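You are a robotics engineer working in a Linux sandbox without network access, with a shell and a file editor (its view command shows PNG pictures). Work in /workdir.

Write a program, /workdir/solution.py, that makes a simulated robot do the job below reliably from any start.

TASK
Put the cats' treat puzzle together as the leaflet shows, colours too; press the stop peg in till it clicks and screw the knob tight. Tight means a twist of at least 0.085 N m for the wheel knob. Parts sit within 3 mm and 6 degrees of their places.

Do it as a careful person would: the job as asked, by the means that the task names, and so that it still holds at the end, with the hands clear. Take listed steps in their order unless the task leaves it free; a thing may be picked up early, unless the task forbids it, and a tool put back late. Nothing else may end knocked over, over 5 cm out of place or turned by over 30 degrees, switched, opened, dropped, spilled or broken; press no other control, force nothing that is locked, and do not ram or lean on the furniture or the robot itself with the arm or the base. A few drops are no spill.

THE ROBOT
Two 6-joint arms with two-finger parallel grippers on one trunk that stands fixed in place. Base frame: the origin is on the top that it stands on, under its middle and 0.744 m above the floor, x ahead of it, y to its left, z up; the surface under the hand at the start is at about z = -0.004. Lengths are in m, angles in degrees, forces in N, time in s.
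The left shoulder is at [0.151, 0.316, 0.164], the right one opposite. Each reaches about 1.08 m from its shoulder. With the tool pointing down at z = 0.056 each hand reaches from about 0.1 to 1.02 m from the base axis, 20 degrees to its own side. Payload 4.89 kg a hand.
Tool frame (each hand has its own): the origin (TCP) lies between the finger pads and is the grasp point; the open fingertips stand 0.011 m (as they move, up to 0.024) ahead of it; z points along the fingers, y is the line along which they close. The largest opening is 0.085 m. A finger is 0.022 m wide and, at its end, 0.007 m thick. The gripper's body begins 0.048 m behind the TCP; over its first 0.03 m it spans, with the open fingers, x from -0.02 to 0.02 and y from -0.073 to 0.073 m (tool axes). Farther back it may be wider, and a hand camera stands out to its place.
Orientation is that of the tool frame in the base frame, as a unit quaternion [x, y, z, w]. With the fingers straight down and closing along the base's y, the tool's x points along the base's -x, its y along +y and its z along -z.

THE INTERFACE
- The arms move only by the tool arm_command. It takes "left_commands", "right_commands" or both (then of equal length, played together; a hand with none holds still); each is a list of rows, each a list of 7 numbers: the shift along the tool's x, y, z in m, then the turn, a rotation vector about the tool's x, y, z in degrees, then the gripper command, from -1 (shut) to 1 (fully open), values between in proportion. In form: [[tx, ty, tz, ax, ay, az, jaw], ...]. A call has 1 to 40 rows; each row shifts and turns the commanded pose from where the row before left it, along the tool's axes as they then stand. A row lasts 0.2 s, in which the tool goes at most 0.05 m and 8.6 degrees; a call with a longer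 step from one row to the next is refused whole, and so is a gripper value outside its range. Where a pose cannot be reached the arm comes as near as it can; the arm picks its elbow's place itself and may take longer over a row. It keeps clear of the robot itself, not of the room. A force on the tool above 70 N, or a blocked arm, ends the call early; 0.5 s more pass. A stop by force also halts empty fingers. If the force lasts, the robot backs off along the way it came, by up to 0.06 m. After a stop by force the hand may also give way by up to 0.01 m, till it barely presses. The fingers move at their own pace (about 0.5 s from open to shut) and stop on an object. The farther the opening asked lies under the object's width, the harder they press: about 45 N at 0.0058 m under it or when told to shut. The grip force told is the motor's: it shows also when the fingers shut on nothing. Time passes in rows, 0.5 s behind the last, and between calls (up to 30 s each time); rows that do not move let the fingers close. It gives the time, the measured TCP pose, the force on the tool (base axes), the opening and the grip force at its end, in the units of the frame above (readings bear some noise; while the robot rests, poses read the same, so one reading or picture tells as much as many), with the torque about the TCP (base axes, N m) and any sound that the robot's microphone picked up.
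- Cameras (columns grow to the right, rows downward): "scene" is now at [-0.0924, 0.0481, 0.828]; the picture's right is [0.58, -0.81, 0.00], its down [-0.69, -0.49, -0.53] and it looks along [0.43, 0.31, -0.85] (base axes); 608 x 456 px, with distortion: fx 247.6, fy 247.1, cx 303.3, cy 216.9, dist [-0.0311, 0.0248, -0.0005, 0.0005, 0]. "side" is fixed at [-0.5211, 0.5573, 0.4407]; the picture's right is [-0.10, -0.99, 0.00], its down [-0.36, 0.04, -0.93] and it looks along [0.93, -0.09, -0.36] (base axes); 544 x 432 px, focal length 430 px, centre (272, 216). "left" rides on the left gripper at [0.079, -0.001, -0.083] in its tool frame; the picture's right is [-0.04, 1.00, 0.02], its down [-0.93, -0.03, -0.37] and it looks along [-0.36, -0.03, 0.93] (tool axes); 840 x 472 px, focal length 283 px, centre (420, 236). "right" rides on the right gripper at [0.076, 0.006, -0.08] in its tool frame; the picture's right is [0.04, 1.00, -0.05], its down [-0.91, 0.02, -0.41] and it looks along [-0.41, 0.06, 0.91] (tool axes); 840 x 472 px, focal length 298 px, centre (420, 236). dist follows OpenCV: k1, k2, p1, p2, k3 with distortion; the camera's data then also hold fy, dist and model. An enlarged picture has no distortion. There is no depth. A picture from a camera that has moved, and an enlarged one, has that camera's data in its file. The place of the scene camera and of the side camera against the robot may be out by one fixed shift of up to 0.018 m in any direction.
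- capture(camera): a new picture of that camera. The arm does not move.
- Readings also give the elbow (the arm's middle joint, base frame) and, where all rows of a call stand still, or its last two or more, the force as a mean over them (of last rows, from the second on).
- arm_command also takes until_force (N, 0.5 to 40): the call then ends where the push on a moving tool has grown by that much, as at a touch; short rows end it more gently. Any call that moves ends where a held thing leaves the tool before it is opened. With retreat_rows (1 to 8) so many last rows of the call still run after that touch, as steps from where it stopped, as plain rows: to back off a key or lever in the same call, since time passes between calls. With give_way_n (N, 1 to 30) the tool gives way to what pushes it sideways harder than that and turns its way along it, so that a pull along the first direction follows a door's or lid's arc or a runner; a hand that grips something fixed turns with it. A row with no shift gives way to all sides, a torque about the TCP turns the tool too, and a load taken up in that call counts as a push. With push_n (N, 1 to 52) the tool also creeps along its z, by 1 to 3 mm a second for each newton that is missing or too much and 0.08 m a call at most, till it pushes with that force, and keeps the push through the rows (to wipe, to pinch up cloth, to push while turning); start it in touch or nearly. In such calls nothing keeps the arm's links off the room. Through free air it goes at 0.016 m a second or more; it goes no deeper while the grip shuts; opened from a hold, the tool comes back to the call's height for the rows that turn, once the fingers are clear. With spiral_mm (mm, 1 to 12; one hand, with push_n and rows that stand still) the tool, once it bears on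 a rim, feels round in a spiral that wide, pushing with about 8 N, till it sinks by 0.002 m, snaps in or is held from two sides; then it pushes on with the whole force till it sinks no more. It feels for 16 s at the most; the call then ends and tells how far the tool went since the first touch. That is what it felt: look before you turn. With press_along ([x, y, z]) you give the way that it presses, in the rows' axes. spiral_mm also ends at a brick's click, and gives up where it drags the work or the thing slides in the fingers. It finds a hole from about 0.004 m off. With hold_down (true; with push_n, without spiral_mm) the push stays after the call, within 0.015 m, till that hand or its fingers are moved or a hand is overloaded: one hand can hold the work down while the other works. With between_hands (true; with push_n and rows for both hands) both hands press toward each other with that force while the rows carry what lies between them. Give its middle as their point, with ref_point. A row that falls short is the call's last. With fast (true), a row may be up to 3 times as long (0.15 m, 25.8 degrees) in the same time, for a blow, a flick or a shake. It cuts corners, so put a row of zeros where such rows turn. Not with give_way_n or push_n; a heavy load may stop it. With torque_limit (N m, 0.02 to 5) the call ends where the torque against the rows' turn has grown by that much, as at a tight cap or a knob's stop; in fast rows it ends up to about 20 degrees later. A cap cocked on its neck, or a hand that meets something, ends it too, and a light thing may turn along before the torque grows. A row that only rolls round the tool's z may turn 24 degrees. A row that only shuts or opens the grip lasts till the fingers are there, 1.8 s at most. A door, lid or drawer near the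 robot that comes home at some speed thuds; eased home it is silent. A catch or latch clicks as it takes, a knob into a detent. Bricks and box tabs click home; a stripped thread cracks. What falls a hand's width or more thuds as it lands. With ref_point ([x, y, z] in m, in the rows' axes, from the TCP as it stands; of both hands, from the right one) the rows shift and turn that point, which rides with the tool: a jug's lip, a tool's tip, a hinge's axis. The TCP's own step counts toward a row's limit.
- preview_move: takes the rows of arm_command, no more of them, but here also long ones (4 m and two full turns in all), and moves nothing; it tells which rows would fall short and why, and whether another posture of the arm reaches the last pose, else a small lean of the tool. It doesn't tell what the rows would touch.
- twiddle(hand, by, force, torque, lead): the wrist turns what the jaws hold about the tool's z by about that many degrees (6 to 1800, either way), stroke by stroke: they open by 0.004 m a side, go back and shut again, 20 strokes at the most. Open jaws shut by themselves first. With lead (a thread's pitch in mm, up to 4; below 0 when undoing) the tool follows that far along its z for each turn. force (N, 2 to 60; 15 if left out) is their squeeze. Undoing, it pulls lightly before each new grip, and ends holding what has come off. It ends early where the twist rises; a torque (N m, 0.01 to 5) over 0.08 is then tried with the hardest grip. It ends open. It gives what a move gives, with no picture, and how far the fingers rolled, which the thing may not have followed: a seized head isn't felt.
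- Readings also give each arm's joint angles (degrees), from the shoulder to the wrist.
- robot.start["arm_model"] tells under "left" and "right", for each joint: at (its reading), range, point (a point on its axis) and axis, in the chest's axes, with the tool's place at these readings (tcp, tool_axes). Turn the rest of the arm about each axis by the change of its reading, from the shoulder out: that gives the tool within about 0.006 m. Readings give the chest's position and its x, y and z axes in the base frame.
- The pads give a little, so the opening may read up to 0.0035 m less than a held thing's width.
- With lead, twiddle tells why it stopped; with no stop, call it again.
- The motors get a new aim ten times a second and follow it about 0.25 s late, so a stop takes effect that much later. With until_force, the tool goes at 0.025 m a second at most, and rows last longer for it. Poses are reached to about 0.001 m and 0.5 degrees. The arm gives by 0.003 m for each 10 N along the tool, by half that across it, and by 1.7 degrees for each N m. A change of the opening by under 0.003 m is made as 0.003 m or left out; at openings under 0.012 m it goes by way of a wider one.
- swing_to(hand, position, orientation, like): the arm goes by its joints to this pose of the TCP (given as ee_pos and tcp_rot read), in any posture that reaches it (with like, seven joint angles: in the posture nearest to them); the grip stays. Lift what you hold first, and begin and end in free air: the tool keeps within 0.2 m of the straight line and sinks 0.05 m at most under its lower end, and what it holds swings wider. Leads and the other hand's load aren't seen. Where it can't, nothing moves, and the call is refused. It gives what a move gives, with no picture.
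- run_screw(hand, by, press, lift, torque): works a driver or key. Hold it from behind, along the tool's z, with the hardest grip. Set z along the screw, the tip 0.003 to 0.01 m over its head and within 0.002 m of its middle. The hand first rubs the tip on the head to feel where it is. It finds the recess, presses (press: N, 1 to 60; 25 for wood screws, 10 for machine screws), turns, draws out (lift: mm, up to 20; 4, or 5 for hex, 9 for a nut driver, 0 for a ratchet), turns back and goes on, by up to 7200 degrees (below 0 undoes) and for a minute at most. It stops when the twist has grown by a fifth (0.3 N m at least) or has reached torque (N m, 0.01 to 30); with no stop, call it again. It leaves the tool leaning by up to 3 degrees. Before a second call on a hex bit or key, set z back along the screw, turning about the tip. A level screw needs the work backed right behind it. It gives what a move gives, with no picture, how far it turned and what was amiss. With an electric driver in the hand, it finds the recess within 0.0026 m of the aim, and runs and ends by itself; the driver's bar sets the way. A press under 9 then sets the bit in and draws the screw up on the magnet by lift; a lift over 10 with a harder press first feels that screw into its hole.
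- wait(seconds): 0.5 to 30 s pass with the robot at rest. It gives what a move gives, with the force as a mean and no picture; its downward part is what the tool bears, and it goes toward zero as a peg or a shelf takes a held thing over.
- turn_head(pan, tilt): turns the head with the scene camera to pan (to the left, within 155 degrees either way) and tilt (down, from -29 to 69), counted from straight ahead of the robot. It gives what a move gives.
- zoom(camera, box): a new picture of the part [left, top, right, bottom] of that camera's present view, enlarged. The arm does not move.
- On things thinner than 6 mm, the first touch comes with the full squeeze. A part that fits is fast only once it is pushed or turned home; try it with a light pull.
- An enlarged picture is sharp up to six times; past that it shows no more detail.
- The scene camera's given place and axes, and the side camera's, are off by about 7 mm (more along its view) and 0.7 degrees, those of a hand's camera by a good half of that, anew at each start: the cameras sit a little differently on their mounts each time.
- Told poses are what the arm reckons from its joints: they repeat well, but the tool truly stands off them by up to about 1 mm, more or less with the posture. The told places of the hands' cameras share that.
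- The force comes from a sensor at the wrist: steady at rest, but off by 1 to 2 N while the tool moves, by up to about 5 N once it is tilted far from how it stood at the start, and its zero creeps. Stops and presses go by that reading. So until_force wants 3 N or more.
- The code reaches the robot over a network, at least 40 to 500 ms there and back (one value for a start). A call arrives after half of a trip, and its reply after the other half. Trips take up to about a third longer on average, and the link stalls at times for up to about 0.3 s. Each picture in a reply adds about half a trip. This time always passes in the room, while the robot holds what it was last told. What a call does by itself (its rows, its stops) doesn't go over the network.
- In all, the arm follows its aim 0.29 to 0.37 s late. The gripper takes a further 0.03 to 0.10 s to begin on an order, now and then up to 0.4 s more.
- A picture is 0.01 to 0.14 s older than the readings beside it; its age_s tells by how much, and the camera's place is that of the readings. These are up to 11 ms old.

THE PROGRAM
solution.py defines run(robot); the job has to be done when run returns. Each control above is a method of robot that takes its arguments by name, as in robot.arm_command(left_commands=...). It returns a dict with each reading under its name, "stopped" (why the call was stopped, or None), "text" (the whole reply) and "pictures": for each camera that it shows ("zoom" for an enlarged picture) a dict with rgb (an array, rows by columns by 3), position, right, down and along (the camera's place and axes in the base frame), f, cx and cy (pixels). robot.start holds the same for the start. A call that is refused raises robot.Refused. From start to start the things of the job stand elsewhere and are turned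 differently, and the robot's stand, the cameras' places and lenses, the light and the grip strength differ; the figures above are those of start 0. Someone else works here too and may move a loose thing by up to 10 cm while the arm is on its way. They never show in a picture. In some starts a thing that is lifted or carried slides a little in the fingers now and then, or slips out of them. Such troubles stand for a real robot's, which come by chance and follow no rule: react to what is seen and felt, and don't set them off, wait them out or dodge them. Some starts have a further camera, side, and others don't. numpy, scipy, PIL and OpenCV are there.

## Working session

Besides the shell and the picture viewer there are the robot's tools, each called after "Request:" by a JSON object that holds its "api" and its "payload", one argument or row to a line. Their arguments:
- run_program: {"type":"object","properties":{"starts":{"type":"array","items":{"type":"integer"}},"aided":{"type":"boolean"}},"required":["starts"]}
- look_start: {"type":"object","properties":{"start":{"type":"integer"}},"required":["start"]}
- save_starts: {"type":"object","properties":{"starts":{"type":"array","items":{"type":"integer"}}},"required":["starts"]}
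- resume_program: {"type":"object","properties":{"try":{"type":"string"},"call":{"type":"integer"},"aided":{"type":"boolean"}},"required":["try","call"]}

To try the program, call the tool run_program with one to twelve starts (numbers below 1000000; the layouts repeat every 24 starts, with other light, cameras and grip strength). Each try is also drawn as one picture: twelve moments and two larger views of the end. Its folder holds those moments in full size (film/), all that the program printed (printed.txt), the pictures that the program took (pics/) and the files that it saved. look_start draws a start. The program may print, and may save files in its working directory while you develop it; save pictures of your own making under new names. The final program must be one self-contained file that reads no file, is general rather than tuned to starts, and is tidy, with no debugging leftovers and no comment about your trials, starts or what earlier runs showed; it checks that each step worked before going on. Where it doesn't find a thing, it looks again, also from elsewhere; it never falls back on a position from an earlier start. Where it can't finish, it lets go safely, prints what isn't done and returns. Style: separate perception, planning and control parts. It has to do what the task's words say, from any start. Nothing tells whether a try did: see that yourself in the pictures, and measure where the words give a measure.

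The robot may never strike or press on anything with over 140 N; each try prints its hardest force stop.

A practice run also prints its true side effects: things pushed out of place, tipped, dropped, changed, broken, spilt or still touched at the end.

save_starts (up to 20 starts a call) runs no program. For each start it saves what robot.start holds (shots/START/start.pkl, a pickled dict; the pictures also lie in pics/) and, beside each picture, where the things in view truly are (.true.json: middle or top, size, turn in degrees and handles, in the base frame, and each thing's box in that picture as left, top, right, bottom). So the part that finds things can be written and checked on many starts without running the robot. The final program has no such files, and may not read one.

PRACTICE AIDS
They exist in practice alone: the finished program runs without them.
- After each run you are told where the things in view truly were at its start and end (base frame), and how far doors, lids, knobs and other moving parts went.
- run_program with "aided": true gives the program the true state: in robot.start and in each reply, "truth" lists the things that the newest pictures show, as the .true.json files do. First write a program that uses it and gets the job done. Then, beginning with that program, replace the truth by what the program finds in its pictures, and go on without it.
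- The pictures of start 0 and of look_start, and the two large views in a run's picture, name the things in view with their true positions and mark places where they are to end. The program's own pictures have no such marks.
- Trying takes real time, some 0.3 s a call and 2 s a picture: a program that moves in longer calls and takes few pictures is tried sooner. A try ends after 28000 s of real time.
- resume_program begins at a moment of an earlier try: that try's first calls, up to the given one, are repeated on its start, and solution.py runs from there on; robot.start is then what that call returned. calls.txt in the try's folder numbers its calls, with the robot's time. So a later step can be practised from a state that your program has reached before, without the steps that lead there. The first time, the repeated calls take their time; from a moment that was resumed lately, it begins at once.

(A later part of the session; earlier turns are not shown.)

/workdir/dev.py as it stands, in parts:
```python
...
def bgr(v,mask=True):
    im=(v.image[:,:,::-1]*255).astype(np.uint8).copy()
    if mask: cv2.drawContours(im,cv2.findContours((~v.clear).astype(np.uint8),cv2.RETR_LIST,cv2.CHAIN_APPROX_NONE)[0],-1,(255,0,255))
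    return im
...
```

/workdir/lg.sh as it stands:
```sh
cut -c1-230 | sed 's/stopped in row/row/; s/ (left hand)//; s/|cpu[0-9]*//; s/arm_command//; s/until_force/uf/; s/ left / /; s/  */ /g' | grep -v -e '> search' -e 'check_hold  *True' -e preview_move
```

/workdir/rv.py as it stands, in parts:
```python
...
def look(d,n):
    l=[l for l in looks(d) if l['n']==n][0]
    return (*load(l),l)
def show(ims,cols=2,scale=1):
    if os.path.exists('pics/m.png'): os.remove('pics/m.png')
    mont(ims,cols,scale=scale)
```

```bash
cd /workdir && cat src/67*.py src/80*.py
```

```text
PEG_PUSHES = (20, 35, 45, 52)                 # N
THREAD_PITCH = 1.0                            # mm
KNOB_SQUEEZES = (2.5, 2.5, 2.5, 4, 4, 6, 9)   # N; light, so that the board does not turn along once the knob is down
KNOB_TORQUE = 0.2                             # N m; the 0.085 that the job asks for, and what the sensor may be off by


@dataclass
class Hold:
    """A part in the hand."""
    part: Part
    grip: Grip
    in_tool: np.ndarray


class Handler:
    """Takes parts, carries them and sets them down, with whichever hand suits."""

    def __init__(self, rig, observer):
        self.rig, self.observer, self.scene = rig, observer, rig.scene
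        self.arm, self.hold = rig.left, None
        self.close_in = False    # whether the hand is down among the things
        self.aims = []           # the tool poses that were aimed for
        self.shunned = []        # those at which something went wrong

    def lose(self, part, why):
        self.observer.forget(part)
        raise Setback(f"the {part.name} {why}")

    def way_in(self, arm, tools, choosy):
        """A way to the stand-off from the first of some tool poses, from which the arm gets to them all; or None."""
        if choosy and any(np.less(gap(tools[0], other), (0.01, 12)).all() for other in self.shunned):
            return None
        return self.rig.way_to(arm, tools[0] @ STAND_OFF, [tool @ pose(Z * 0.004 * choosy) for tool in tools])

    def approach(self, part, frames, grips, play, landing=None):
        """Brings a hand to its stand-off from the first of grips(space) that gets along some frames and to landing."""
        rig = self.rig
        for arm, choosy in itertools.product((rig.left, rig.right), (True, False)):
            for grip in grips(rig.space(arm, part)):
                rig.park(rig.other(arm))
                self.arm = arm
                if not (rig.cameras[arm].calibrated or self.observer.calibrate(arm)):
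                    raise Setback(f"the {arm.name} camera could not be calibrated")
                arm.asked_opening = grip.width + play
                ends = [] if landing is None else [grip.at(landing), shifted(grip.at(landing), -Z * 0.004)]
                if ends and not self.way_in(arm, ends, choosy):
                    continue
                way = self.way_in(arm, [frame @ grip.tool for frame in frames], choosy)
                if way:
                    self.aims.append(frames[0] @ grip.tool)
                    arm.follow(way)
                    return grip
        return None

    def reach(self, tool):
        self.close_in = True
        self.arm.follow(straight(self.arm.tool, tool @ pose(-0.035 * Z), 0.02))
        self.arm.settle(tool)

    def let_go(self):
        """Opens the jaws if they grip, and draws the hand back to its stand-off."""
        self.hold, self.close_in = None, True
        if self.arm.squeezing and self.arm.opening > 0.002:
            self.arm.set_jaws(self.arm.opening + PLAY[1])
        self.arm.follow(straight(self.arm.tool, self.arm.tool @ STAND_OFF, 0.015))
        self.close_in = False

    def take(self, part, grips, landing=None):
        """Takes a part with one of grips(space); tells whether a hand can get to one."""
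        planned = part.frame
        grip = self.approach(part, [planned], grips, PLAY[0], landing)
        if grip is None:
            return False
        arm = self.arm
        for radius, move in ((0.012, self.reach), (0.004, arm.settle)):
            if not self.observer.inspect(arm, part, radius) and self.observer.could_see(arm, part):
                self.lose(part, "is not where it was")
            if np.greater(gap(part.frame, planned), (0.005, 6)).any():
                raise Setback(f"the {part.name} has moved")
            move(part.frame @ grip.tool)
        arm.set_jaws(0.0 if part.shape is PEG else grip.width - 0.008)
        if abs(arm.opening - grip.width + 0.001) > 0.0035:
            arm.set_jaws(grip.width + PLAY[0])
            self.lose(part, "is not between the fingers")
        in_tool = inverse(arm.tool) @ part.frame
        self.hold = Hold(part, grip, shifted(in_tool, -Y * in_tool[1, 3]))
        part.fitted, part.sunk = False, 0.0
        arm.follow([shifted(arm.tool, Z * LIFT)])
        self.rise_over_board()
        return True

    def held(self):
        """The held part, where it is now."""
        part = self.hold.part
        part.frame = self.arm.tool @ self.hold.in_tool
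        if self.arm.opening < self.arm.asked_opening + 0.002:
            self.hold, self.close_in = None, self.arm.tool[2, 3] < self.scene.board[2, 3] + 0.08
            self.lose(part, "slipped out of the fingers")
        return part

    def rise_over_board(self):
        """Lifts a held part straight up if it is among the board's fittings."""
        place = apply(inverse(self.scene.board), self.held().position)
        if (np.abs(place[:2]) < BOARD_SIZE[:2] / 2 * self.scene.scale).all() and place[2] < 0.035:
            self.arm.follow(straight(self.arm.tool, shifted(self.arm.tool, Z * (0.04 - place[2])), 0.005))

    def check_hold(self):
        """Measures how the part sits in the fingers; tells whether that is still as it was taken."""
        part, tool = self.held(), self.arm.tool
        seen, firm = fit_in_hand(self.observer.close_up(self.arm, part, 0.012), part, self.scene.scale, tool)
        self.hold.in_tool = inverse(tool) @ seen.frame
        self.held()
        return firm

    def set_down_poses(self, place):
        """Yields tool poses that put the held part on a place so that the left hand can easily take it again."""
        arm, hold, scale, part = self.arm, self.hold, self.scene.scale, self.hold.part
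        space, later = self.rig.space(arm, part), self.rig.space(self.rig.left, part)
        axes = set_down_axes(hold.in_tool, hold.grip.lean, heading(arm.tool[:3, 1]) - 90)
        frames = np.array([resting(part.shape, scale, place, turn(Z, spin) @ axes) for spin in SPINS])
        merits = merit(space, pose(Z * 0.008) @ frames @ inverse(hold.in_tool), arm.opening + PLAY[1])
        for frame in best_of(frames, merits + 1 - np.abs(wrap(SPINS)) / 200, 8 if hold.grip.lean else 1):
            if is_handy(later, scale, replace(part, frame=frame if hold.grip.lean else pose(place))):
                yield frame @ inverse(hold.in_tool)

    def carry_aside(self):
        """Takes the held part to over a bare and handy spot of the table; gives that spot."""
        arm, rig, tries = self.arm, self.rig, 0
        for place in spare_places(self.scene, self.hold.part, arm.tool[:3, 3]):
            goal = next(self.set_down_poses(place), None)
            way = goal is not None and rig.way_to(arm, shifted(goal, Z * 0.1) @ pose(-0.05 * X), [goal], self.held())
            if way:
                arm.follow(way)
                self.check_hold()
                tries += 1
                if is_bare(self.observer.past_parts(rig.cameras[arm].look()), place) or tries > 5:
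                    rig.travel(arm, shifted(goal, Z * 0.05), self.held())
                    return place
        raise Setback(f"there is no room to put the {self.hold.part.name} down")

    def set_aside(self):
        """Puts the held part down on the table, as upright as the grip allows."""
        arm, hold, part, place = self.arm, self.hold, self.hold.part, self.carry_aside()
        axes = set_down_axes(hold.in_tool, hold.grip.lean, heading(arm.tool[:3, 1]) - 90)
        goal = resting(part.shape, self.scene.scale, place, axes) @ inverse(hold.in_tool)
        room = self.rig.space(arm, part).room([goal], arm.opening)[0]
        arm.settle(shifted(goal, Z * 0.02))
        arm.feel(shifted(goal, -Z * np.clip(room - 0.002, -0.01, 0.008)), 3.0)
        self.held()
        if not hold.grip.lean:
            part.frame = upright([*part.position[:2], place[2]], yaw_of(part.frame))
        self.let_go()
        if not self.observer.inspect(arm, part, 0.016):
            self.lose(part, "did not stay as it was put")

    def get_clear(self):
        """Leaves the hand empty and in free air, whatever it was doing."""
        if self.hold:
            self.rise_over_board()
            self.set_aside()
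        elif self.close_in:
            self.let_go()


class Fitter(Handler):
    """Sets parts into the board and fastens them."""

    def __init__(self, rig, observer):
        super().__init__(rig, observer)
        self.clicks_before = 0

    def tool_for(self, frame):
        return frame @ upright(0 * Z, self.hold.grip.yaw) @ inverse(self.hold.in_tool)

    def lower(self, goal, forces):
        """Lets the held part down to a tool pose, stopping at each of the forces; tells how far it stays above."""
        arm = self.arm
        for force in forces:
            arm.feel(shifted(goal, -Z * MM), force)
            if arm.tool[2, 3] < goal[2, 3] + 0.0015 or arm.force[2] > 35:
                break
        short = arm.tool[2, 3] - goal[2, 3]
        arm.ease()
        return short

    def line_up(self, step):
        """Brings the held part to just over its mouth, measuring both it and the board on the way down."""
        arm, scene = self.arm, self.scene
        self.aims.append(self.tool_for(step.landing(scene)))
        for _ in range(3):
            for height in (LINE_UP_HEIGHT, step.mouth + HOVER):
                landing = step.landing(scene)
                goal = shifted(self.tool_for(landing), Z * (height * scene.scale + (scene.board - landing)[2, 3]))
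                self.rig.travel(arm, goal, self.held())
                if not self.check_hold():
                    raise Setback(f"the {step.name} slid in the fingers")
                if not self.observer.track_board(arm, self.held()):
                    break
            else:
                return
        raise Setback("the board does not stay put")

    def insert(self, step):
        """Carries the held part to the board and sets it into its place."""
        arm, scene = self.arm, self.scene
        self.line_up(step)
        depth = (scene.on_board(step.place, step.mouth) - step.landing(scene))[2, 3]
        goal, self.clicks_before = self.tool_for(step.landing(scene)), self.rig.link.clicks
        arm.settle(shifted(goal, Z * (depth + 0.003)))
        short = self.lower(goal, np.arange(4, {PEG: 25, KNOB: 9, SLIDER: 9}.get(step.shape, 17), 4).tolist())
        if short > {SLIDER: 0.005, PEG: 0.003, KNOB: 0.003}.get(step.shape, 0.002):
            raise Setback(f"the {step.name} does not go in")
        self.held()
        self.hold = None
        step.note(scene, step.landing(scene))
        if step.shape is KNOB:
            self.turn_knob(step.part, 360, KNOB_SQUEEZES[0])
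        self.let_go()

    def come_to(self, part, way, grips, play):
        """Brings a hand to its stand-off from a part that is to go some way on the board, and measures the board."""
        scene, on_board = self.scene, inverse(self.scene.board) @ np.array(way)
        for _ in range(3):
            grip = self.approach(part, scene.board @ on_board,
                                 lambda space: grips(space, scene.scale, scene.board @ on_board), play)
            if grip is None:
                raise Setback(f"the {part.name} cannot be reached")
            if self.observer.track_board(self.arm):
                return grip
        raise Setback("the board does not stay put")

    def slide_home(self, step):
        """Pushes a slider along the track with the jaws loosely round its knob."""
        scene, part = self.scene, step.part
        part.frame = part.frame @ upright(0 * Z, 180 * (gap(part.frame, scene.board)[1] > 90))
        way = [part.frame] + straight(part.frame, step.seat(scene) @ pose(-0.003 * X), 0.03)
        grip = self.come_to(part, way, cages, PLAY[1])
        arm, seat = self.arm, step.seat(scene)
        if not self.observer.inspect(arm, part):
            self.lose(part, "is not in the track")
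        offset = inverse(seat) @ part.frame
        if not part.sunk and (abs(offset[1, 3]) > 0.0025 or abs(yaw_of(offset)) > 5):
            part.fitted = False
            raise Setback(f"the {part.name} is not in line with the track")
        start = seat @ pose(X * offset[0, 3])
        self.reach(start @ grip.tool)
        arm.set_jaws(grip.width + 0.004)
        pushing = pose(-X * np.sign(offset[0, 3]) * (arm.opening - grip.width) / 2) @ grip.tool
        blocked = any(arm.feel(stop @ pushing, 5.0, 0.0025) for stop in straight(start, seat, 0.05))
        step.note(scene, seat @ pose(X * blocked * (inverse(seat) @ arm.tool @ inverse(pushing))[0, 3]))
        arm.settle(part.frame @ grip.tool)
        arm.set_jaws(grip.width + PLAY[1])
        self.let_go()
        if blocked:
            raise Setback(f"the {part.name} sticks in the track")

    def touch_top(self, step, push=0.0):
        """Sets the shut fingertips on a part, so that they could push on it; gives the tool's pose once it is home."""
        top = step.top(self.scene)
        grip = self.come_to(step.part, [top, shifted(top, -Z * push * ARM_GIVE)], presses, 0.0)
        arm, home, self.close_in = self.arm, step.top(self.scene) @ grip.tool, True
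        arm.set_jaws(0.0)
        arm.follow(straight(arm.tool, shifted(home, Z * 0.022), 0.015))
        arm.settle(shifted(home, Z * 0.012))
        if not arm.feel(shifted(home, -Z * 0.004), 3.0):
            self.lose(step.part, "is not at its place")
        return home

    def press_home(self, step):
        """Presses on the peg until it clicks."""
        home, arm, link = self.touch_top(step, max(PEG_PUSHES)), self.arm, self.rig.link
        for push in PEG_PUSHES:
            arm.command([arm.tool] * 8, push_n=push, press_along=(-arm.tool[2, :3]).tolist())
            if link.clicks > self.clicks_before:
                break
        arm.ease()
        arm.follow([shifted(arm.tool, Z * 0.004)])
        arm.feel(shifted(home, -Z * 0.004), 3.0)
        proud = arm.tool[2, 3] - home[2, 3]
        self.let_go()
        if proud > (0.003 if link.clicks > self.clicks_before else 0.0015):
            raise Setback("the stop peg does not click home")
        step.note(self.scene, step.seat(self.scene))

    def turn_knob(self, knob, degrees, squeeze):
        """Turns the knob stroke by stroke, as far as it goes with a squeeze."""
        sunk = self.arm.twiddle(degrees, squeeze, THREAD_PITCH) / 360 * THREAD_PITCH * MM
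        lowest = self.scene.on_board(STUD, AXLE_HEIGHT)[2, 3]
        knob.frame = shifted(knob.frame, -Z * min(sunk, knob.position[2] - lowest))

    def tighten(self, knob, squeeze):
        """Runs the knob on down, then twists it slowly with a hard grip; tells whether it is tight."""
        arm, wrist, width = self.arm, self.arm.angles[5], KNOB.grip_width * self.scene.scale
        self.turn_knob(knob, 900, squeeze)
        arm.set_jaws(width - 0.008)
        tight = arm.twist(24, KNOB_TORQUE)
        arm.set_jaws(width + PLAY[1])
        if not tight:
            arm.unwind(wrist)
        return tight

    def reach_knob(self, knob):
        grip = self.come_to(knob, [knob.frame], twists, PLAY[1])
        if not self.observer.inspect(self.arm, knob, 0.004):
            self.lose(knob, "is not on its stud")
        self.reach(knob.frame @ grip.tool)

    def screw_tight(self, step):
        """Turns the knob down its thread until it is tight, and feels whether it is all the way down."""
        self.reach_knob(step.part)
        tight = any(self.tighten(step.part, squeeze) for squeeze in KNOB_SQUEEZES)
        self.let_go()
        if not tight:
            raise Setback("the knob does not get tight")
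        home = self.touch_top(step)
        proud = self.arm.tool[2, 3] - home[2, 3]
        self.let_go()
        if proud > 0.003:
            step.note(self.scene, shifted(step.seat(self.scene), Z * proud))
            self.reach_knob(step.part)
            self.turn_knob(step.part, -540, 60)
            raise Setback("the knob binds on its thread")
        step.note(self.scene, step.seat(self.scene))


# ======================================================================================
# The job
# ======================================================================================

ATTEMPTS = 8


class Job:
    """Works through the leaflet's steps, checking each one."""

    def __init__(self, robot):
        self.rig = Rig(robot)
        self.observer = Observer(self.rig)
        self.fitter = Fitter(self.rig, self.observer)
        self.scene, self.steps = self.rig.scene, []

    def prepare(self):
        self.observer.get_bearings()
        self.steps = assembly_steps(*self.observer.read_leaflet())
        self.observer.search(self.scene.board[:3, 3], 0.45, lambda: not self.observer.missing(), 10)

    def likely_stages(self, step):
        """The step's part at each point of the board to which it may have got, be it by a fall."""
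        others = [other for other in self.steps if other.shape is step.shape and not other.done]
        return [replace(part, colour=step.colour, fitted=other.colour == step.colour)
                for other in (others if step.place in WELLS else [step]) for part in other.stages(self.scene)]

    def locate(self, step):
        """Gives the step a part; if one of its kind is missing, looks for that first."""
        scene, observer, taken = self.scene, self.observer, [other.part for other in self.steps]
        if step.part in scene.parts:
            return
        about, spread = (step.part.position, 0.12) if step.part else (scene.board[:3, 3], 0.45)
        observer.search(about, spread, lambda: (step.shape, step.colour) not in observer.missing(), 8, True,
                        self.likely_stages(step))
        spare = [part for part in scene.parts if part not in taken and step.can_use(scene, part)]
        if not spare:
            raise Setback(f"no {step.name} is to be seen")
        step.part = max(spare, key=lambda part: part.fitted + part.sure)

    def fetch(self, step):
        """Takes the step's part; if it lies toppled, or no grip suits both ends of its way, moves it first."""
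        fitter, part, scale, landing = self.fitter, step.part, self.scene.scale, step.landing(self.scene)
        for _ in range(3):
            if not part.toppled and fitter.take(part, lambda space: transfers(space, scale, part, landing), landing):
                return
            if not fitter.take(part, lambda space: (rightings if part.toppled else transfers)(space, scale, part)):
                break
            fitter.set_aside()
        fitter.lose(part, "cannot be taken")

    def check_seat(self, step):
        """Looks whether the part sits at its place."""
        arm, part = self.fitter.arm, step.part
        self.observer.track_board(arm)
        if not self.observer.inspect(arm, part, 0.008):
            self.fitter.lose(part, "is not at its place")
        if not step.is_seated(self.scene):
            part.fitted = part.shape in (SLIDER, PEG, KNOB)
            raise Setback(f"the {part.name} sits off its place")

    def carry_out(self, step):
        fitter = self.fitter
        self.locate(step)
        if not step.part.fitted:
            self.fetch(step)
            fitter.insert(step)
        fastenings = {SLIDER: fitter.slide_home, PEG: fitter.press_home, KNOB: fitter.screw_tight}
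        if step.shape in fastenings:
            fastenings[step.shape](step)
        self.check_seat(step)

    def complete(self, step):
        step.done, self.fitter.aims, self.fitter.shunned = False, [], []
        for _ in range(ATTEMPTS):
            try:
                self.fitter.get_clear()
                self.carry_out(step)
            except Setback as setback:
                print(f"{step.name}: {setback}")
                self.fitter.shunned += self.fitter.aims[-1:]
            else:
                step.done = True
                return
        raise Setback(f"the {step.name} could not be fitted")

    def disturbed(self):
        """Looks over the whole puzzle; gives the steps whose parts are free to move and are no longer in place."""
        arm, observer = self.rig.left, self.observer
        steps = [step for step in self.steps if step.shape in (SLIDER, DOME)]
        self.rig.park(self.rig.right)
        for tool in itertools.chain(*calibration_poses(self.rig.space(arm), self.scene)):
            with suppress(Setback):
                observer.look_from(arm, tool)
                observer.track_board(arm)
                steps = [step for step in steps
                         if not (observer.inspect(arm, step.part, 0.004) and step.is_seated(self.scene))]
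            if not steps:
                break
        return steps

    def assemble(self):
        self.prepare()
        for step in self.steps:
            self.complete(step)
        for step in self.disturbed():
            self.complete(step)

    def stand_down(self):
        with suppress(Setback):
            self.fitter.get_clear()
        for arm in (self.fitter.arm, self.rig.other(self.fitter.arm)):
            with suppress(Setback):
                self.rig.park(arm)


def run(robot):
    job = Job(robot)
    try:
        job.assemble()
    except Setback as setback:
        print(f"Stopped: {setback}.")
    finally:
        job.stand_down()
    undone = [step.name for step in job.steps if not step.done] if job.steps else ["the whole puzzle"]
    print(f"Not done: {', '.join(undone)}." if undone else "The puzzle is together.")
```

```bash
cd /workdir && grep -n -B14 -A25 'SETBACK' runs/031_start36/log.txt | sh lg.sh | head -70; for d in runs/031*; do echo $d $(grep -o 'rolled: [0-9]*' $d/log.txt | tr '\n' ' '); done
```

```text
40-[120|165s] > insert yellow slider
41-[123|170s] in hand: expected err [ 0.77 0.32 -0.41] yaw 0.4 tilt 0/0.1 sc 1.00 | fit err [ 1.95 -1.05 -3.93] yaw 0.7 tilt 0/0.4 sc 0.90 True
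43-[124|170s] track_board yellow slider True err [0.54 0.72] -0.3 z -1.1
44-[127|172s] in hand: expected err [ 2.15 -1.57 -4.82] yaw 0.7 tilt 0/0.1 sc 1.00 | fit err [ 2.17 -0.91 -4.87] yaw 0.8 tilt 0/0.3 sc 0.87 True
46-[128|172s] track_board yellow slider True err [0.46 0.74] -0.2 z -1.1
47-[130|175s] lower short -1.4
48-[132|178s] > slide_home yellow slider
49-[134|186s] approach yellow slider tilt 15
50-[135|186s] track_board True err [0.13 1.43] -0.3 z -1.1
51-[136|186s] inspect yellow slider True err [-0.4 1.21 -0.33] yaw 0.5 tilt 0/0.0 sc 0.94
52-[148|209s] track_board True err [0.07 1.12] -0.3 z -1.1
53-[149|209s] inspect yellow slider False err [ 1.83 0.02 -0.12] yaw -0.0 tilt 0/0.0 sc 0.52
54:[149|209s] !! SETBACK the yellow slider is not at its place
56-[154|216s] scan [0.22 0.22 0.28] missing []
57-[154|216s] > slide_home yellow slider
58-[156|220s] approach yellow slider tilt 15
59-[157|220s] track_board True err [0.19 1.15] -0.3 z -1.1
60-[158|220s] inspect yellow slider True err [ 0.14 0.5 -0.06] yaw 0.0 tilt 0/0.0 sc 0.84
61-[168|232s] track_board True err [0.18 0.75] -0.3 z -1.1
62-[169|232s] inspect yellow slider True err [ 0.29 0.68 -0.08] yaw -0.2 tilt 0/0.0 sc 0.85
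63-[169|232s] check_seat yellow slider off [-0. -0.88 0.11] 0.1
64-[169|232s] > complete red slider
66-[169|232s] > take red slider
67-[172|237s] approach red slider tilt 15
68-[173|237s] inspect red slider True err [-0.12 0.27 -1.12] yaw 0.0 tilt 0/0.0 sc 1.00
69-[176|241s] inspect red slider True err [ 0.66 -0.3 -1.31] yaw 0.3 tilt 0/0.0 sc 0.90
70-[179|245s] > insert red slider
71-[182|249s] in hand: expected err [ 0.6 -0.85 -1.52] yaw 0.7 tilt 0/0.3 sc 1.00 | fit err [ 0.98 -1.84 -3.5 ] yaw 0.6 tilt 0/0.8 sc 0.98 True
73-[183|249s] track_board red slider True err [0.32 0.76] -0.4 z -1.1
74-[186|251s] in hand: expected err [ 0.85 -1.84 -3.21] yaw 0.7 tilt 1/0.4 sc 1.00 | fit err [ 0.87 -1.67 -3.12] yaw 0.6 tilt 1/0.4 sc 1.00 True
76-[187|251s] track_board red slider True err [0.52 0.99] -0.4 z -1.1
77-[189|255s] lower short -0.7
78-[191|258s] > slide_home red slider
79-[193|266s] approach red slider tilt 15
runs/031_start36 rolled: 360 rolled: 900 rolled: 272 rolled: 15 rolled: 900 rolled: 67
runs/031_start37 rolled: 360 rolled: 900 rolled: 801 rolled: 301 rolled: 0
runs/031_start38 rolled: 360 rolled: 850 rolled: 14 rolled: 696 rolled: 198
runs/031_start39 rolled: 360 rolled: 486 rolled: 13 rolled: 266 rolled: 900 rolled: 134
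runs/031_start40 rolled: 257 rolled: 900 rolled: 791 rolled: 350 rolled: 0
runs/031_start41 rolled: 360 rolled: 801 rolled: 900 rolled: 55 rolled: 207
runs/031_start43 rolled: 360 rolled: 900 rolled: 710
runs/031_start44 rolled: 360 rolled: 900 rolled: 558
runs/031_start45 rolled: 360 rolled: 900 rolled: 822
runs/031_start46 rolled: 360 rolled: 900 rolled: 900 rolled: 8
runs/031_start47 rolled: 360 rolled: 900 rolled: 900 rolled: 38
```

```bash
cd /workdir && cat rv.py && python3 - <<E
from rv import *
v,sc,r=look('031_start36',149)
v2,sc,r=look('031_start36',148)
v3,sc,r=look('031_start36',169)
show([bgr(v),bgr(v2),bgr(v3)],3,0.6)
E
grep -n -B3 -A12 'SETBACK' runs/031_start43/log.txt | sh lg.sh | head -50
```

```text
from dev import *
_SH={s.name:s for s in (SLIDER,CUP,DOME,PEG,WHEEL,KNOB)}
_cache={}
def looks(d):
    d=d if d.startswith('runs') else 'runs/'+d
    if d not in _cache:
        L=pickle.load(open(d+'/looks.pkl','rb'))
        files=sorted([f for f in glob.glob(d+'/pics/*.png') if not os.path.basename(f).startswith('000_')],key=lambda f:int(os.path.basename(f).split('_')[0]))[2:]
        for l,f in zip(L,files): l['file']=f
        if len(L)!=len(files): print('mismatch',len(L),len(files))
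        _cache[d]=L
    return _cache[d]
def load(l):
    im=np.float32(cv2.imread(l['file'])[:,:,::-1])/255
    v=View(l['told'],l['mount'],l['focal'],l['centre'],l['size'],im,np.unpackbits(l['clear'])[:l['size'][0]*l['size'][1]].reshape(l['size'][::-1])>0)
    s=dict(l['scene']);s['parts']=[Part(_SH[p[0]],*p[1:]) for p in s['parts']]
    return v,Scene(**s)
def look(d,n):
    l=[l for l in looks(d) if l['n']==n][0]
    return (*load(l),l)
def show(ims,cols=2,scale=1):
    if os.path.exists('pics/m.png'): os.remove('pics/m.png')
    mont(ims,cols,scale=scale)
195-[355|533s] inspect yellow dome True err [-0.27 -0.44 1.15] yaw 0.0 tilt 0/0.0 sc 1.00
196-[359|539s] > insert yellow dome
197-[361|542s] {} [0.3621, 0.3563, 0.1305] F [-0.8, 0.7, 0.0] open 0.008 ['heard: thud', 'row 9: the held thing the tool']
198:[361|542s] !! SETBACK the arm stopped short: row 9: the held thing left the tool; the commanded pose is now the measured one
199:[361|542s] !! SETBACK the yellow dome slipped out of the fingers
201-[365|545s] identify True yellow dome [0.42 0.48 0.02] err [ 0.31 -0.63 -0.31] yaw 0.0 tilt 126/127.9 sc 0.93
202-[365|545s] scan [0.31 0.37 0.28] missing []
203-[365|545s] > take yellow dome
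204-[367|550s] approach yellow dome tilt 0
205-[368|550s] inspect yellow dome True err [ 0.21 -0.65 -0.04] yaw 0.0 tilt 126/127.8 sc 0.90
206-[371|554s] inspect yellow dome True err [-0.25 -0.51 0.44] yaw 0.0 tilt 126/124.5 sc 0.91
207-[374|560s] > set_aside 
208-[377|564s] in hand: expected err [ 0.09 -0.23 0.5 ] yaw 0.0 tilt 129/128.0 sc 1.00 | fit err [ 0.29 -0.49 0.57] yaw 0.0 tilt 129/127.9 sc 0.95 True
210-[383|576s] {'uf': 3.0} [0.4029, 0.4817, 0.0337] F [-0.3, 0.3, 1.1] open 0.0467 ['row 21: FORCE']
211-[386|580s] inspect yellow dome True err [-0.29 -0.47 0.5 ] yaw 0.0 tilt 126/127.5 sc 0.89
```

```bash
cd /workdir && cat src/24*.py
```

```text
# ======================================================================================
# Perception: the loose parts
# ======================================================================================

ON_A_FLAT = np.array([5, 5, 0.3, 0.05, 0.05, 8])
TOPPLED = np.array([5, 5, 0.5, 2, 2, 8])
IN_A_FIRM_GRIP = np.array([0.5, 0.4, 0.5, 0.3, 0.5, 1])
IN_A_LOOSE_GRIP = np.array([3, 0.5, 3, 0.5, 6, 3])


def likeness(colour, top_only=False):
    """A measure that is higher on a part of this colour, or on its lit top, than on what lies round it."""
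    if colour == "black":
        return darkness
    if colour == "steel":
        return whiteness
    return lambda rgb: chroma(rgb) @ np.float32(HUES[colour]) + (0.7 * brightness(rgb) if top_only else 0)


def outline(view, part, scale):
    """The edges along which a part stands out against what is behind it, hidden ones included."""
    hulls = []
    for solid in part.pieces(coloured=True):
        pixels = view.project(apply(part.frame, solid * scale))
        order = cv2.convexHull(np.float32(pixels), returnPoints=False)[:, 0]
        order = np.r_[order, order[0]]
        hulls.append((solid[order], pixels[order], unit(np.diff(pixels[order], axis=0))[:, ::-1] * [1, -1]))
    spacing = part.shape.radius * scale / view.pixel_size(part.position) / 14
    rows = []
    for points, pixels, normals in hulls:
        along = np.r_[0, np.cumsum(np.linalg.norm(np.diff(pixels, axis=0), axis=1))]
        marks = np.arange(spacing / 2, along[-1], spacing)
        row = np.c_[np.stack([np.interp(marks, along, column) for column in np.c_[points, pixels].T], 1),
                    normals[np.searchsorted(along, marks) - 1]]
        for _, corners, outward in hulls:
            row = row[(row[:, 3:5] @ outward.T - (corners[1:] * outward).sum(1)).max(1) > -0.02 * spacing]
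        rows.append(np.delete(row, [3, 4], axis=1))
    if part.shape.hole:
        rows.append(hole_outline(view, part, scale))
    rows = np.vstack(rows)
    return Edges(view, rows[:, :3], view.project(apply(part.frame, rows[:, :3] * scale)), rows[:, 3:])


def hole_outline(view, part, scale):
    """Rows of point and normal along the opening that a view has through a part's hole."""
    centre, radius, low, high = part.shape.hole
    eye = apply(inverse(part.frame), view.position) / scale
    rows = []
    for near, far in ((high, low), (low, high)):
        edge = round_edge(centre, radius, near, 32)
        through = eye + (edge[:, :3] - eye) * (far - eye[2]) / (near - eye[2])
        edges = projected(view, part.frame, scale, edge[np.linalg.norm(through[:, :2] - centre, axis=1) < radius])
        rows.append(np.c_[edges.points, -edges.normals])
    return np.vstack(rows)


def share_shown(view, part, scale):
    return view.shows(outline(view, part, scale).pixels).mean()


def match_outline(view, guesses, scale, radius):
    """Of several guesses at one part, each shifted by up to radius, the one that fits the picture best."""
    centre = guesses[0].middle(scale)
    step = max(0.0008, radius / 16, view.pixel_size(centre) * 0.7)
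    sigma = max(0.8, 0.8 * step / view.pixel_size(centre))
    looks = guesses[0].colour, guesses[0].in_track
    slopes = view.slopes(looks, likeness(*looks), sigma)
    ticks = np.arange(-int(radius / step), int(radius / step) + 1) * step
    shifts = np.array([(x, y, 0) for x in ticks for y in ticks if np.hypot(x, y) <= radius])
    offsets = view.project(centre + shifts) - view.project(centre)
    sums, counts = [], []
    for guess in guesses:
        edges = outline(view, guess, scale)
        met = sample(slopes, edges.pixels + offsets[:, None])
        sums.append(-(met * edges.normals).sum((1, 2)))
        counts.append(np.maximum(met.any(-1).sum(1), 0.6 * len(edges)))
    scores = sums / np.max(counts, axis=0)
    best, shift = np.unravel_index(scores.argmax(), scores.shape)
    return replace(guesses[best], frame=shifted(guesses[best].frame, shifts[shift]), score=scores.max())


def fit_part(view, part, scale, spread, pivot=None, reaches=(0.002, 0.001, 0.0007)):
    """The part moved onto its edges in a view, scored by the share of them that is there.

    spread tells by how many mm and degrees it may be off along and about the axes of pivot.
    """
    pivot = pose(part.middle(scale)) if pivot is None else pivot
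    rest, change = inverse(pivot) @ part.frame, np.zeros(6)
    pixel = view.pixel_size(part.middle(scale))
    for reach in reaches:
        edges = outline(view, part, scale)
        shown = edges.only(view.shows(edges.pixels))
        found = shown.snapped(likeness(part.colour, part.in_track), max(1.5, reach / pixel))

        def errors(change, found=found, width=max(0.4, reach / pixel / 5)):
            misses = found.misfit(pivot @ small_pose(change * spread) @ rest, scale)
            return np.r_[0.5 * softened(misses, width), change]
        change = least_squares(errors, change, max_nfev=20).x
        part = replace(part, frame=pivot @ small_pose(change * spread) @ rest)
    agreeing = np.abs(found.misfit(part.frame, scale)) < max(0.7, 0.0005 / pixel)
    return replace(part, score=agreeing.sum() / max(len(shown), 0.4 * len(edges)))


def fit_in_hand(view, part, scale, tool):
    """A held part as a view shows it, and whether it still sits about as it was thought to in the fingers."""
    pivot = tool @ pose(Z * 0.018)
    firm = fit_part(view, part, scale, IN_A_FIRM_GRIP, pivot)
    loose = fit_part(view, part, scale, IN_A_LOOSE_GRIP, pivot, (0.006, 0.004, 0.002, 0.001, 0.0007))
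    if firm.score > max(0.55, loose.score - 0.15):
        return firm, True
    return loose, loose.score > 0.75 and np.less(gap(loose.frame, part.frame), (0.005, 4)).all()


def turned(part, scale, yaw):
    """The part, turned about the vertical through its middle."""
    middle = part.middle(scale)
    return replace(part, frame=upright(middle, yaw) @ shifted(part.frame, -middle))


def turned_guesses(part, scale, step):
    return [turned(part, scale, yaw) for yaw in np.arange(0, max(part.period, step), step)]


def bare_pixels(view, part, scale):
    """Mask of what a view shows of the pieces of a part that do not have its colour."""
    coloured = part.solids(scale, coloured=True)
    bare = view.cover(part.solids(scale)[:-len(coloured)]) & view.clear
    return bare if (view.position - part.position) @ part.frame[:3, 2] < 0 else bare & ~view.cover(coloured, 1)


def plausibility(view, part, scale):
    """A part's score, raised if it is upright, and if bare wood shows where it should."""
    wood = view.image[bare_pixels(view, part, scale)] if part.shape.bare else []
    evidence = np.clip(np.median(warmth(wood)) - 0.25, -0.15, 0.15) if len(wood) > 12 else 0.0
    return part.score + (2 * evidence if part.toppled else evidence + 0.08)


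def has_its_colour(view, part, scale):
    solids = part.solids(scale, coloured=True)
    margin = max(1, int(0.0015 / view.pixel_size(part.position)))
    inside = view.image[view.cover(solids) & view.clear & ~bare_pixels(view, part, scale)]
    around = view.image[view.cover(solids, 3 * margin) & view.clear & ~view.cover(solids, margin)]
    if min(len(inside), len(around)) < 12:
        return False
    measure = likeness(part.colour)
    contrast = np.percentile(measure(inside), 90 if part.colour == "steel" else 75) - np.median(measure(around))
    if part.colour in HUES:
        return hue_of(inside) == part.colour and contrast > 0.2
    return hue_of(inside, 0.55) is None and contrast > 0.1


def unobstructed(view, part, scene):
    """The view with all that stands between the camera and a part counted as unseen."""
    scale, middle = scene.scale, part.middle(scene.scale)
    solids = placed_solids([BOARD_SLAB] + BOARD_FITTINGS[:2], scene.board, scale) + [leaflet_solid(scene)]
    for other in scene.parts:
        if 0.008 < np.linalg.norm(other.middle(scale) - middle) < 0.13:
            solids += placed_solids(other.shape.solids, other.frame, scale)
    points = np.vstack(part.solids(scale))[::5] + Z * MM
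    rays = points + unit(view.position - points) * np.arange(0.002, 0.1, 0.003)[:, None, None]

    def blocks(solid):
        inside = rays[((rays > solid.min(0)) & (rays < solid.max(0))).all(-1)]
        faces = ConvexHull(solid).equations
        return (inside @ faces[:, :3].T + faces[:, 3] < 0).all(1).any()
    return view.hiding([solid for solid in solids if blocks(solid)])


def landmarks(view, scene):
    """The edges that a view shows of the parts on the board, in the board's frame, each with its measure."""
    scale, marks = scene.scale, []
    for part in scene.parts:
        if part.fitted and view.shows(view.project(part.middle(scale))):
            edges = outline(unobstructed(view, part, scene), part, scale)
            edges = edges.only(np.flatnonzero(edges.view.shows(edges.pixels))[::3])
            edges.points = apply(inverse(scene.board) @ part.frame, edges.points * scale) / scale
            marks.append((edges, likeness(part.colour, part.in_track)))
    return marks


def refit_board(view, scene, guess):
    """The pose of the board, with all that is on it, if a view shows it at or near a guess; else None."""
    motion = guess @ inverse(scene.board)
    scene = replace(scene, board=guess, parts=[replace(part, frame=motion @ part.frame) if part.fitted else part
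                                               for part in scene.parts])
    scale, marks = scene.scale, landmarks(view, scene)
    bare = view.hiding([solid for part in scene.parts for solid in part.solids(scale)], 3)
    near = fit_board(bare, guess, scale, (0.002, 0.001, 0.001), (0.7, 0.7, 0.01, 0.5), marks)
    off = fit_board(bare, guess, scale, (0.006, 0.003, 0.001), (10, 10, 0.01, 10), marks)
    agreements = [board_agreement(bare, frame, scale, marks) for frame in (near, off)]
    if max(agreements) < 0.55:
        return None
    return off if agreements[1] > agreements[0] + 0.05 else near


def follow_board(view, scene):
    """The board's pose in a new view, be it where it was or elsewhere; None if it is not seen."""
    board = refit_board(view, scene, scene.board)
    if board is None and (found := find_board([view], scene.table, [scene.scale])):
        board = refit_board(view, scene, shifted(found[0], Z * (scene.board - found[0])[2, 3]))
    return board


def identify(view, guesses, scale, radius):
    """Of several guesses at a part, the one that an enlarged view shows within radius of its place; or None.

    A part that is known to within a few mm is not taken to have turned.
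    """
    step = 120 / guesses[0].shape.radius if radius > 0.005 else 360.0
    matches = [match_outline(view, turned_guesses(guess, scale, step), scale, radius) for guess in guesses]
    found = [fit_part(view, part, scale, TOPPLED if part.toppled else ON_A_FLAT) for part in guesses[:1] + matches]
    odds = [plausibility(view, part, scale) for part in found]
    best = found[np.argmax(odds)]
    identify.last = best  # DEV
    return best if min(best.score, max(odds)) > 0.6 and has_its_colour(view, best, scale) else None


def is_bare(view, place):
    """Whether a view shows nothing but the table's top about a place."""
    pixels = view.project(place + np.vstack([ring(radius, 0) for radius in np.arange(0.004, 0.05, 0.004)]))
    colours = sample(blur(view.image, 1.5), pixels)[view.shows(pixels)]
    return (len(colours) > 0.5 * len(pixels) and np.percentile(np.abs(chroma(colours)), 99) < 0.3
            and np.ptp(np.percentile(brightness(colours), (2, 98))) < 0.8)


def blobs(view, scene, colour, on_board):
    """Yields the pixel, and the level of the flat under it, of each patch that stands out in a colour."""
    scale, level = scene.scale, scene.table + 0.012
    plan = view.as_plan(pose([*view.position[:2], level]), min(0.7, 1.6 * (view.position[2] - level)), 0.003)
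    places = plan.on_level(np.dstack(np.indices(plan.size)[::-1]), level)
    pixels = view.project(places)
    beside = sample(np.float32(view.cover([apply(scene.board, BOARD_SLAB * scale)], 2)), pixels) == 0
    on_top = sample(np.float32(view.cover([apply(scene.board, BOARD_SLAB * [1, 1, 0] * scale)])), pixels) == 1
    for ground, height in ((plan.clear & beside & (scene.from_edge(places) > 0.01), scene.table),
                           (plan.clear & on_top & on_board, scene.board[2, 3])):
        values = likeness(colour)(plan.image)
        if colour == "steel":
            values = cv2.morphologyEx(np.where(ground, values, values.min()), cv2.MORPH_CLOSE, disc(8))
        size = 2.0 if colour == "black" else 5.0
        response = (blur_within(values, ground, size) - blur_within(values, ground, 3 * size)) * ground
        yield from ((pixels[row, column], height) for row, column in peaks_of(response, 13, 8, 0.06))


def guesses_at(view, scale, pixel, level, shape, colour):
    """Yields a part in each way in which it can rest on a level, placed so that it is seen at a pixel."""
    for axis, angle in ((Z, 0), *shape.falls):
        part = Part(shape, colour, resting(shape, scale, 0 * Z, turn(axis, angle)))
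        place = view.on_level(pixel, level + 0.85 * part.middle(scale)[2])
        yield replace(part, frame=shifted(part.frame, [*place[:2], level]))


def spot_parts(view, scene, colour, shapes, astray=False, expected=()):
    """For each spot in a wide view that may show a part of these shapes, the best guesses; the likeliest first.

    Parts stand upright on the table unless they have gone astray.
    """
    scale, spots = scene.scale, []
    view = view.hiding([leaflet_solid(scene)])
    free = view.hiding([solid for part in scene.parts for solid in part.solids(scale)])
    groups = [(free, [guess for shape in shapes for guess in guesses_at(view, scale, pixel, level, shape, colour)
                      if astray or not guess.toppled])
              for pixel, level in blobs(free, scene, colour, astray)] + [(view, [part]) for part in expected]
    for seen, guesses in groups:
        found = [match_outline(seen, turned_guesses(guess, scale, 20), scale, 0.016) for guess in guesses]
        found = [replace(part, score=plausibility(seen, part, scale)) for part in found
                 if part.score > 0.36 and has_its_colour(seen, part, scale)]
        if found and max(part.score for part in found) > 0.46:
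            spots.append(sorted(found, key=lambda part: -part.score))
    return sorted(spots, key=lambda guesses: -guesses[0].score)
```

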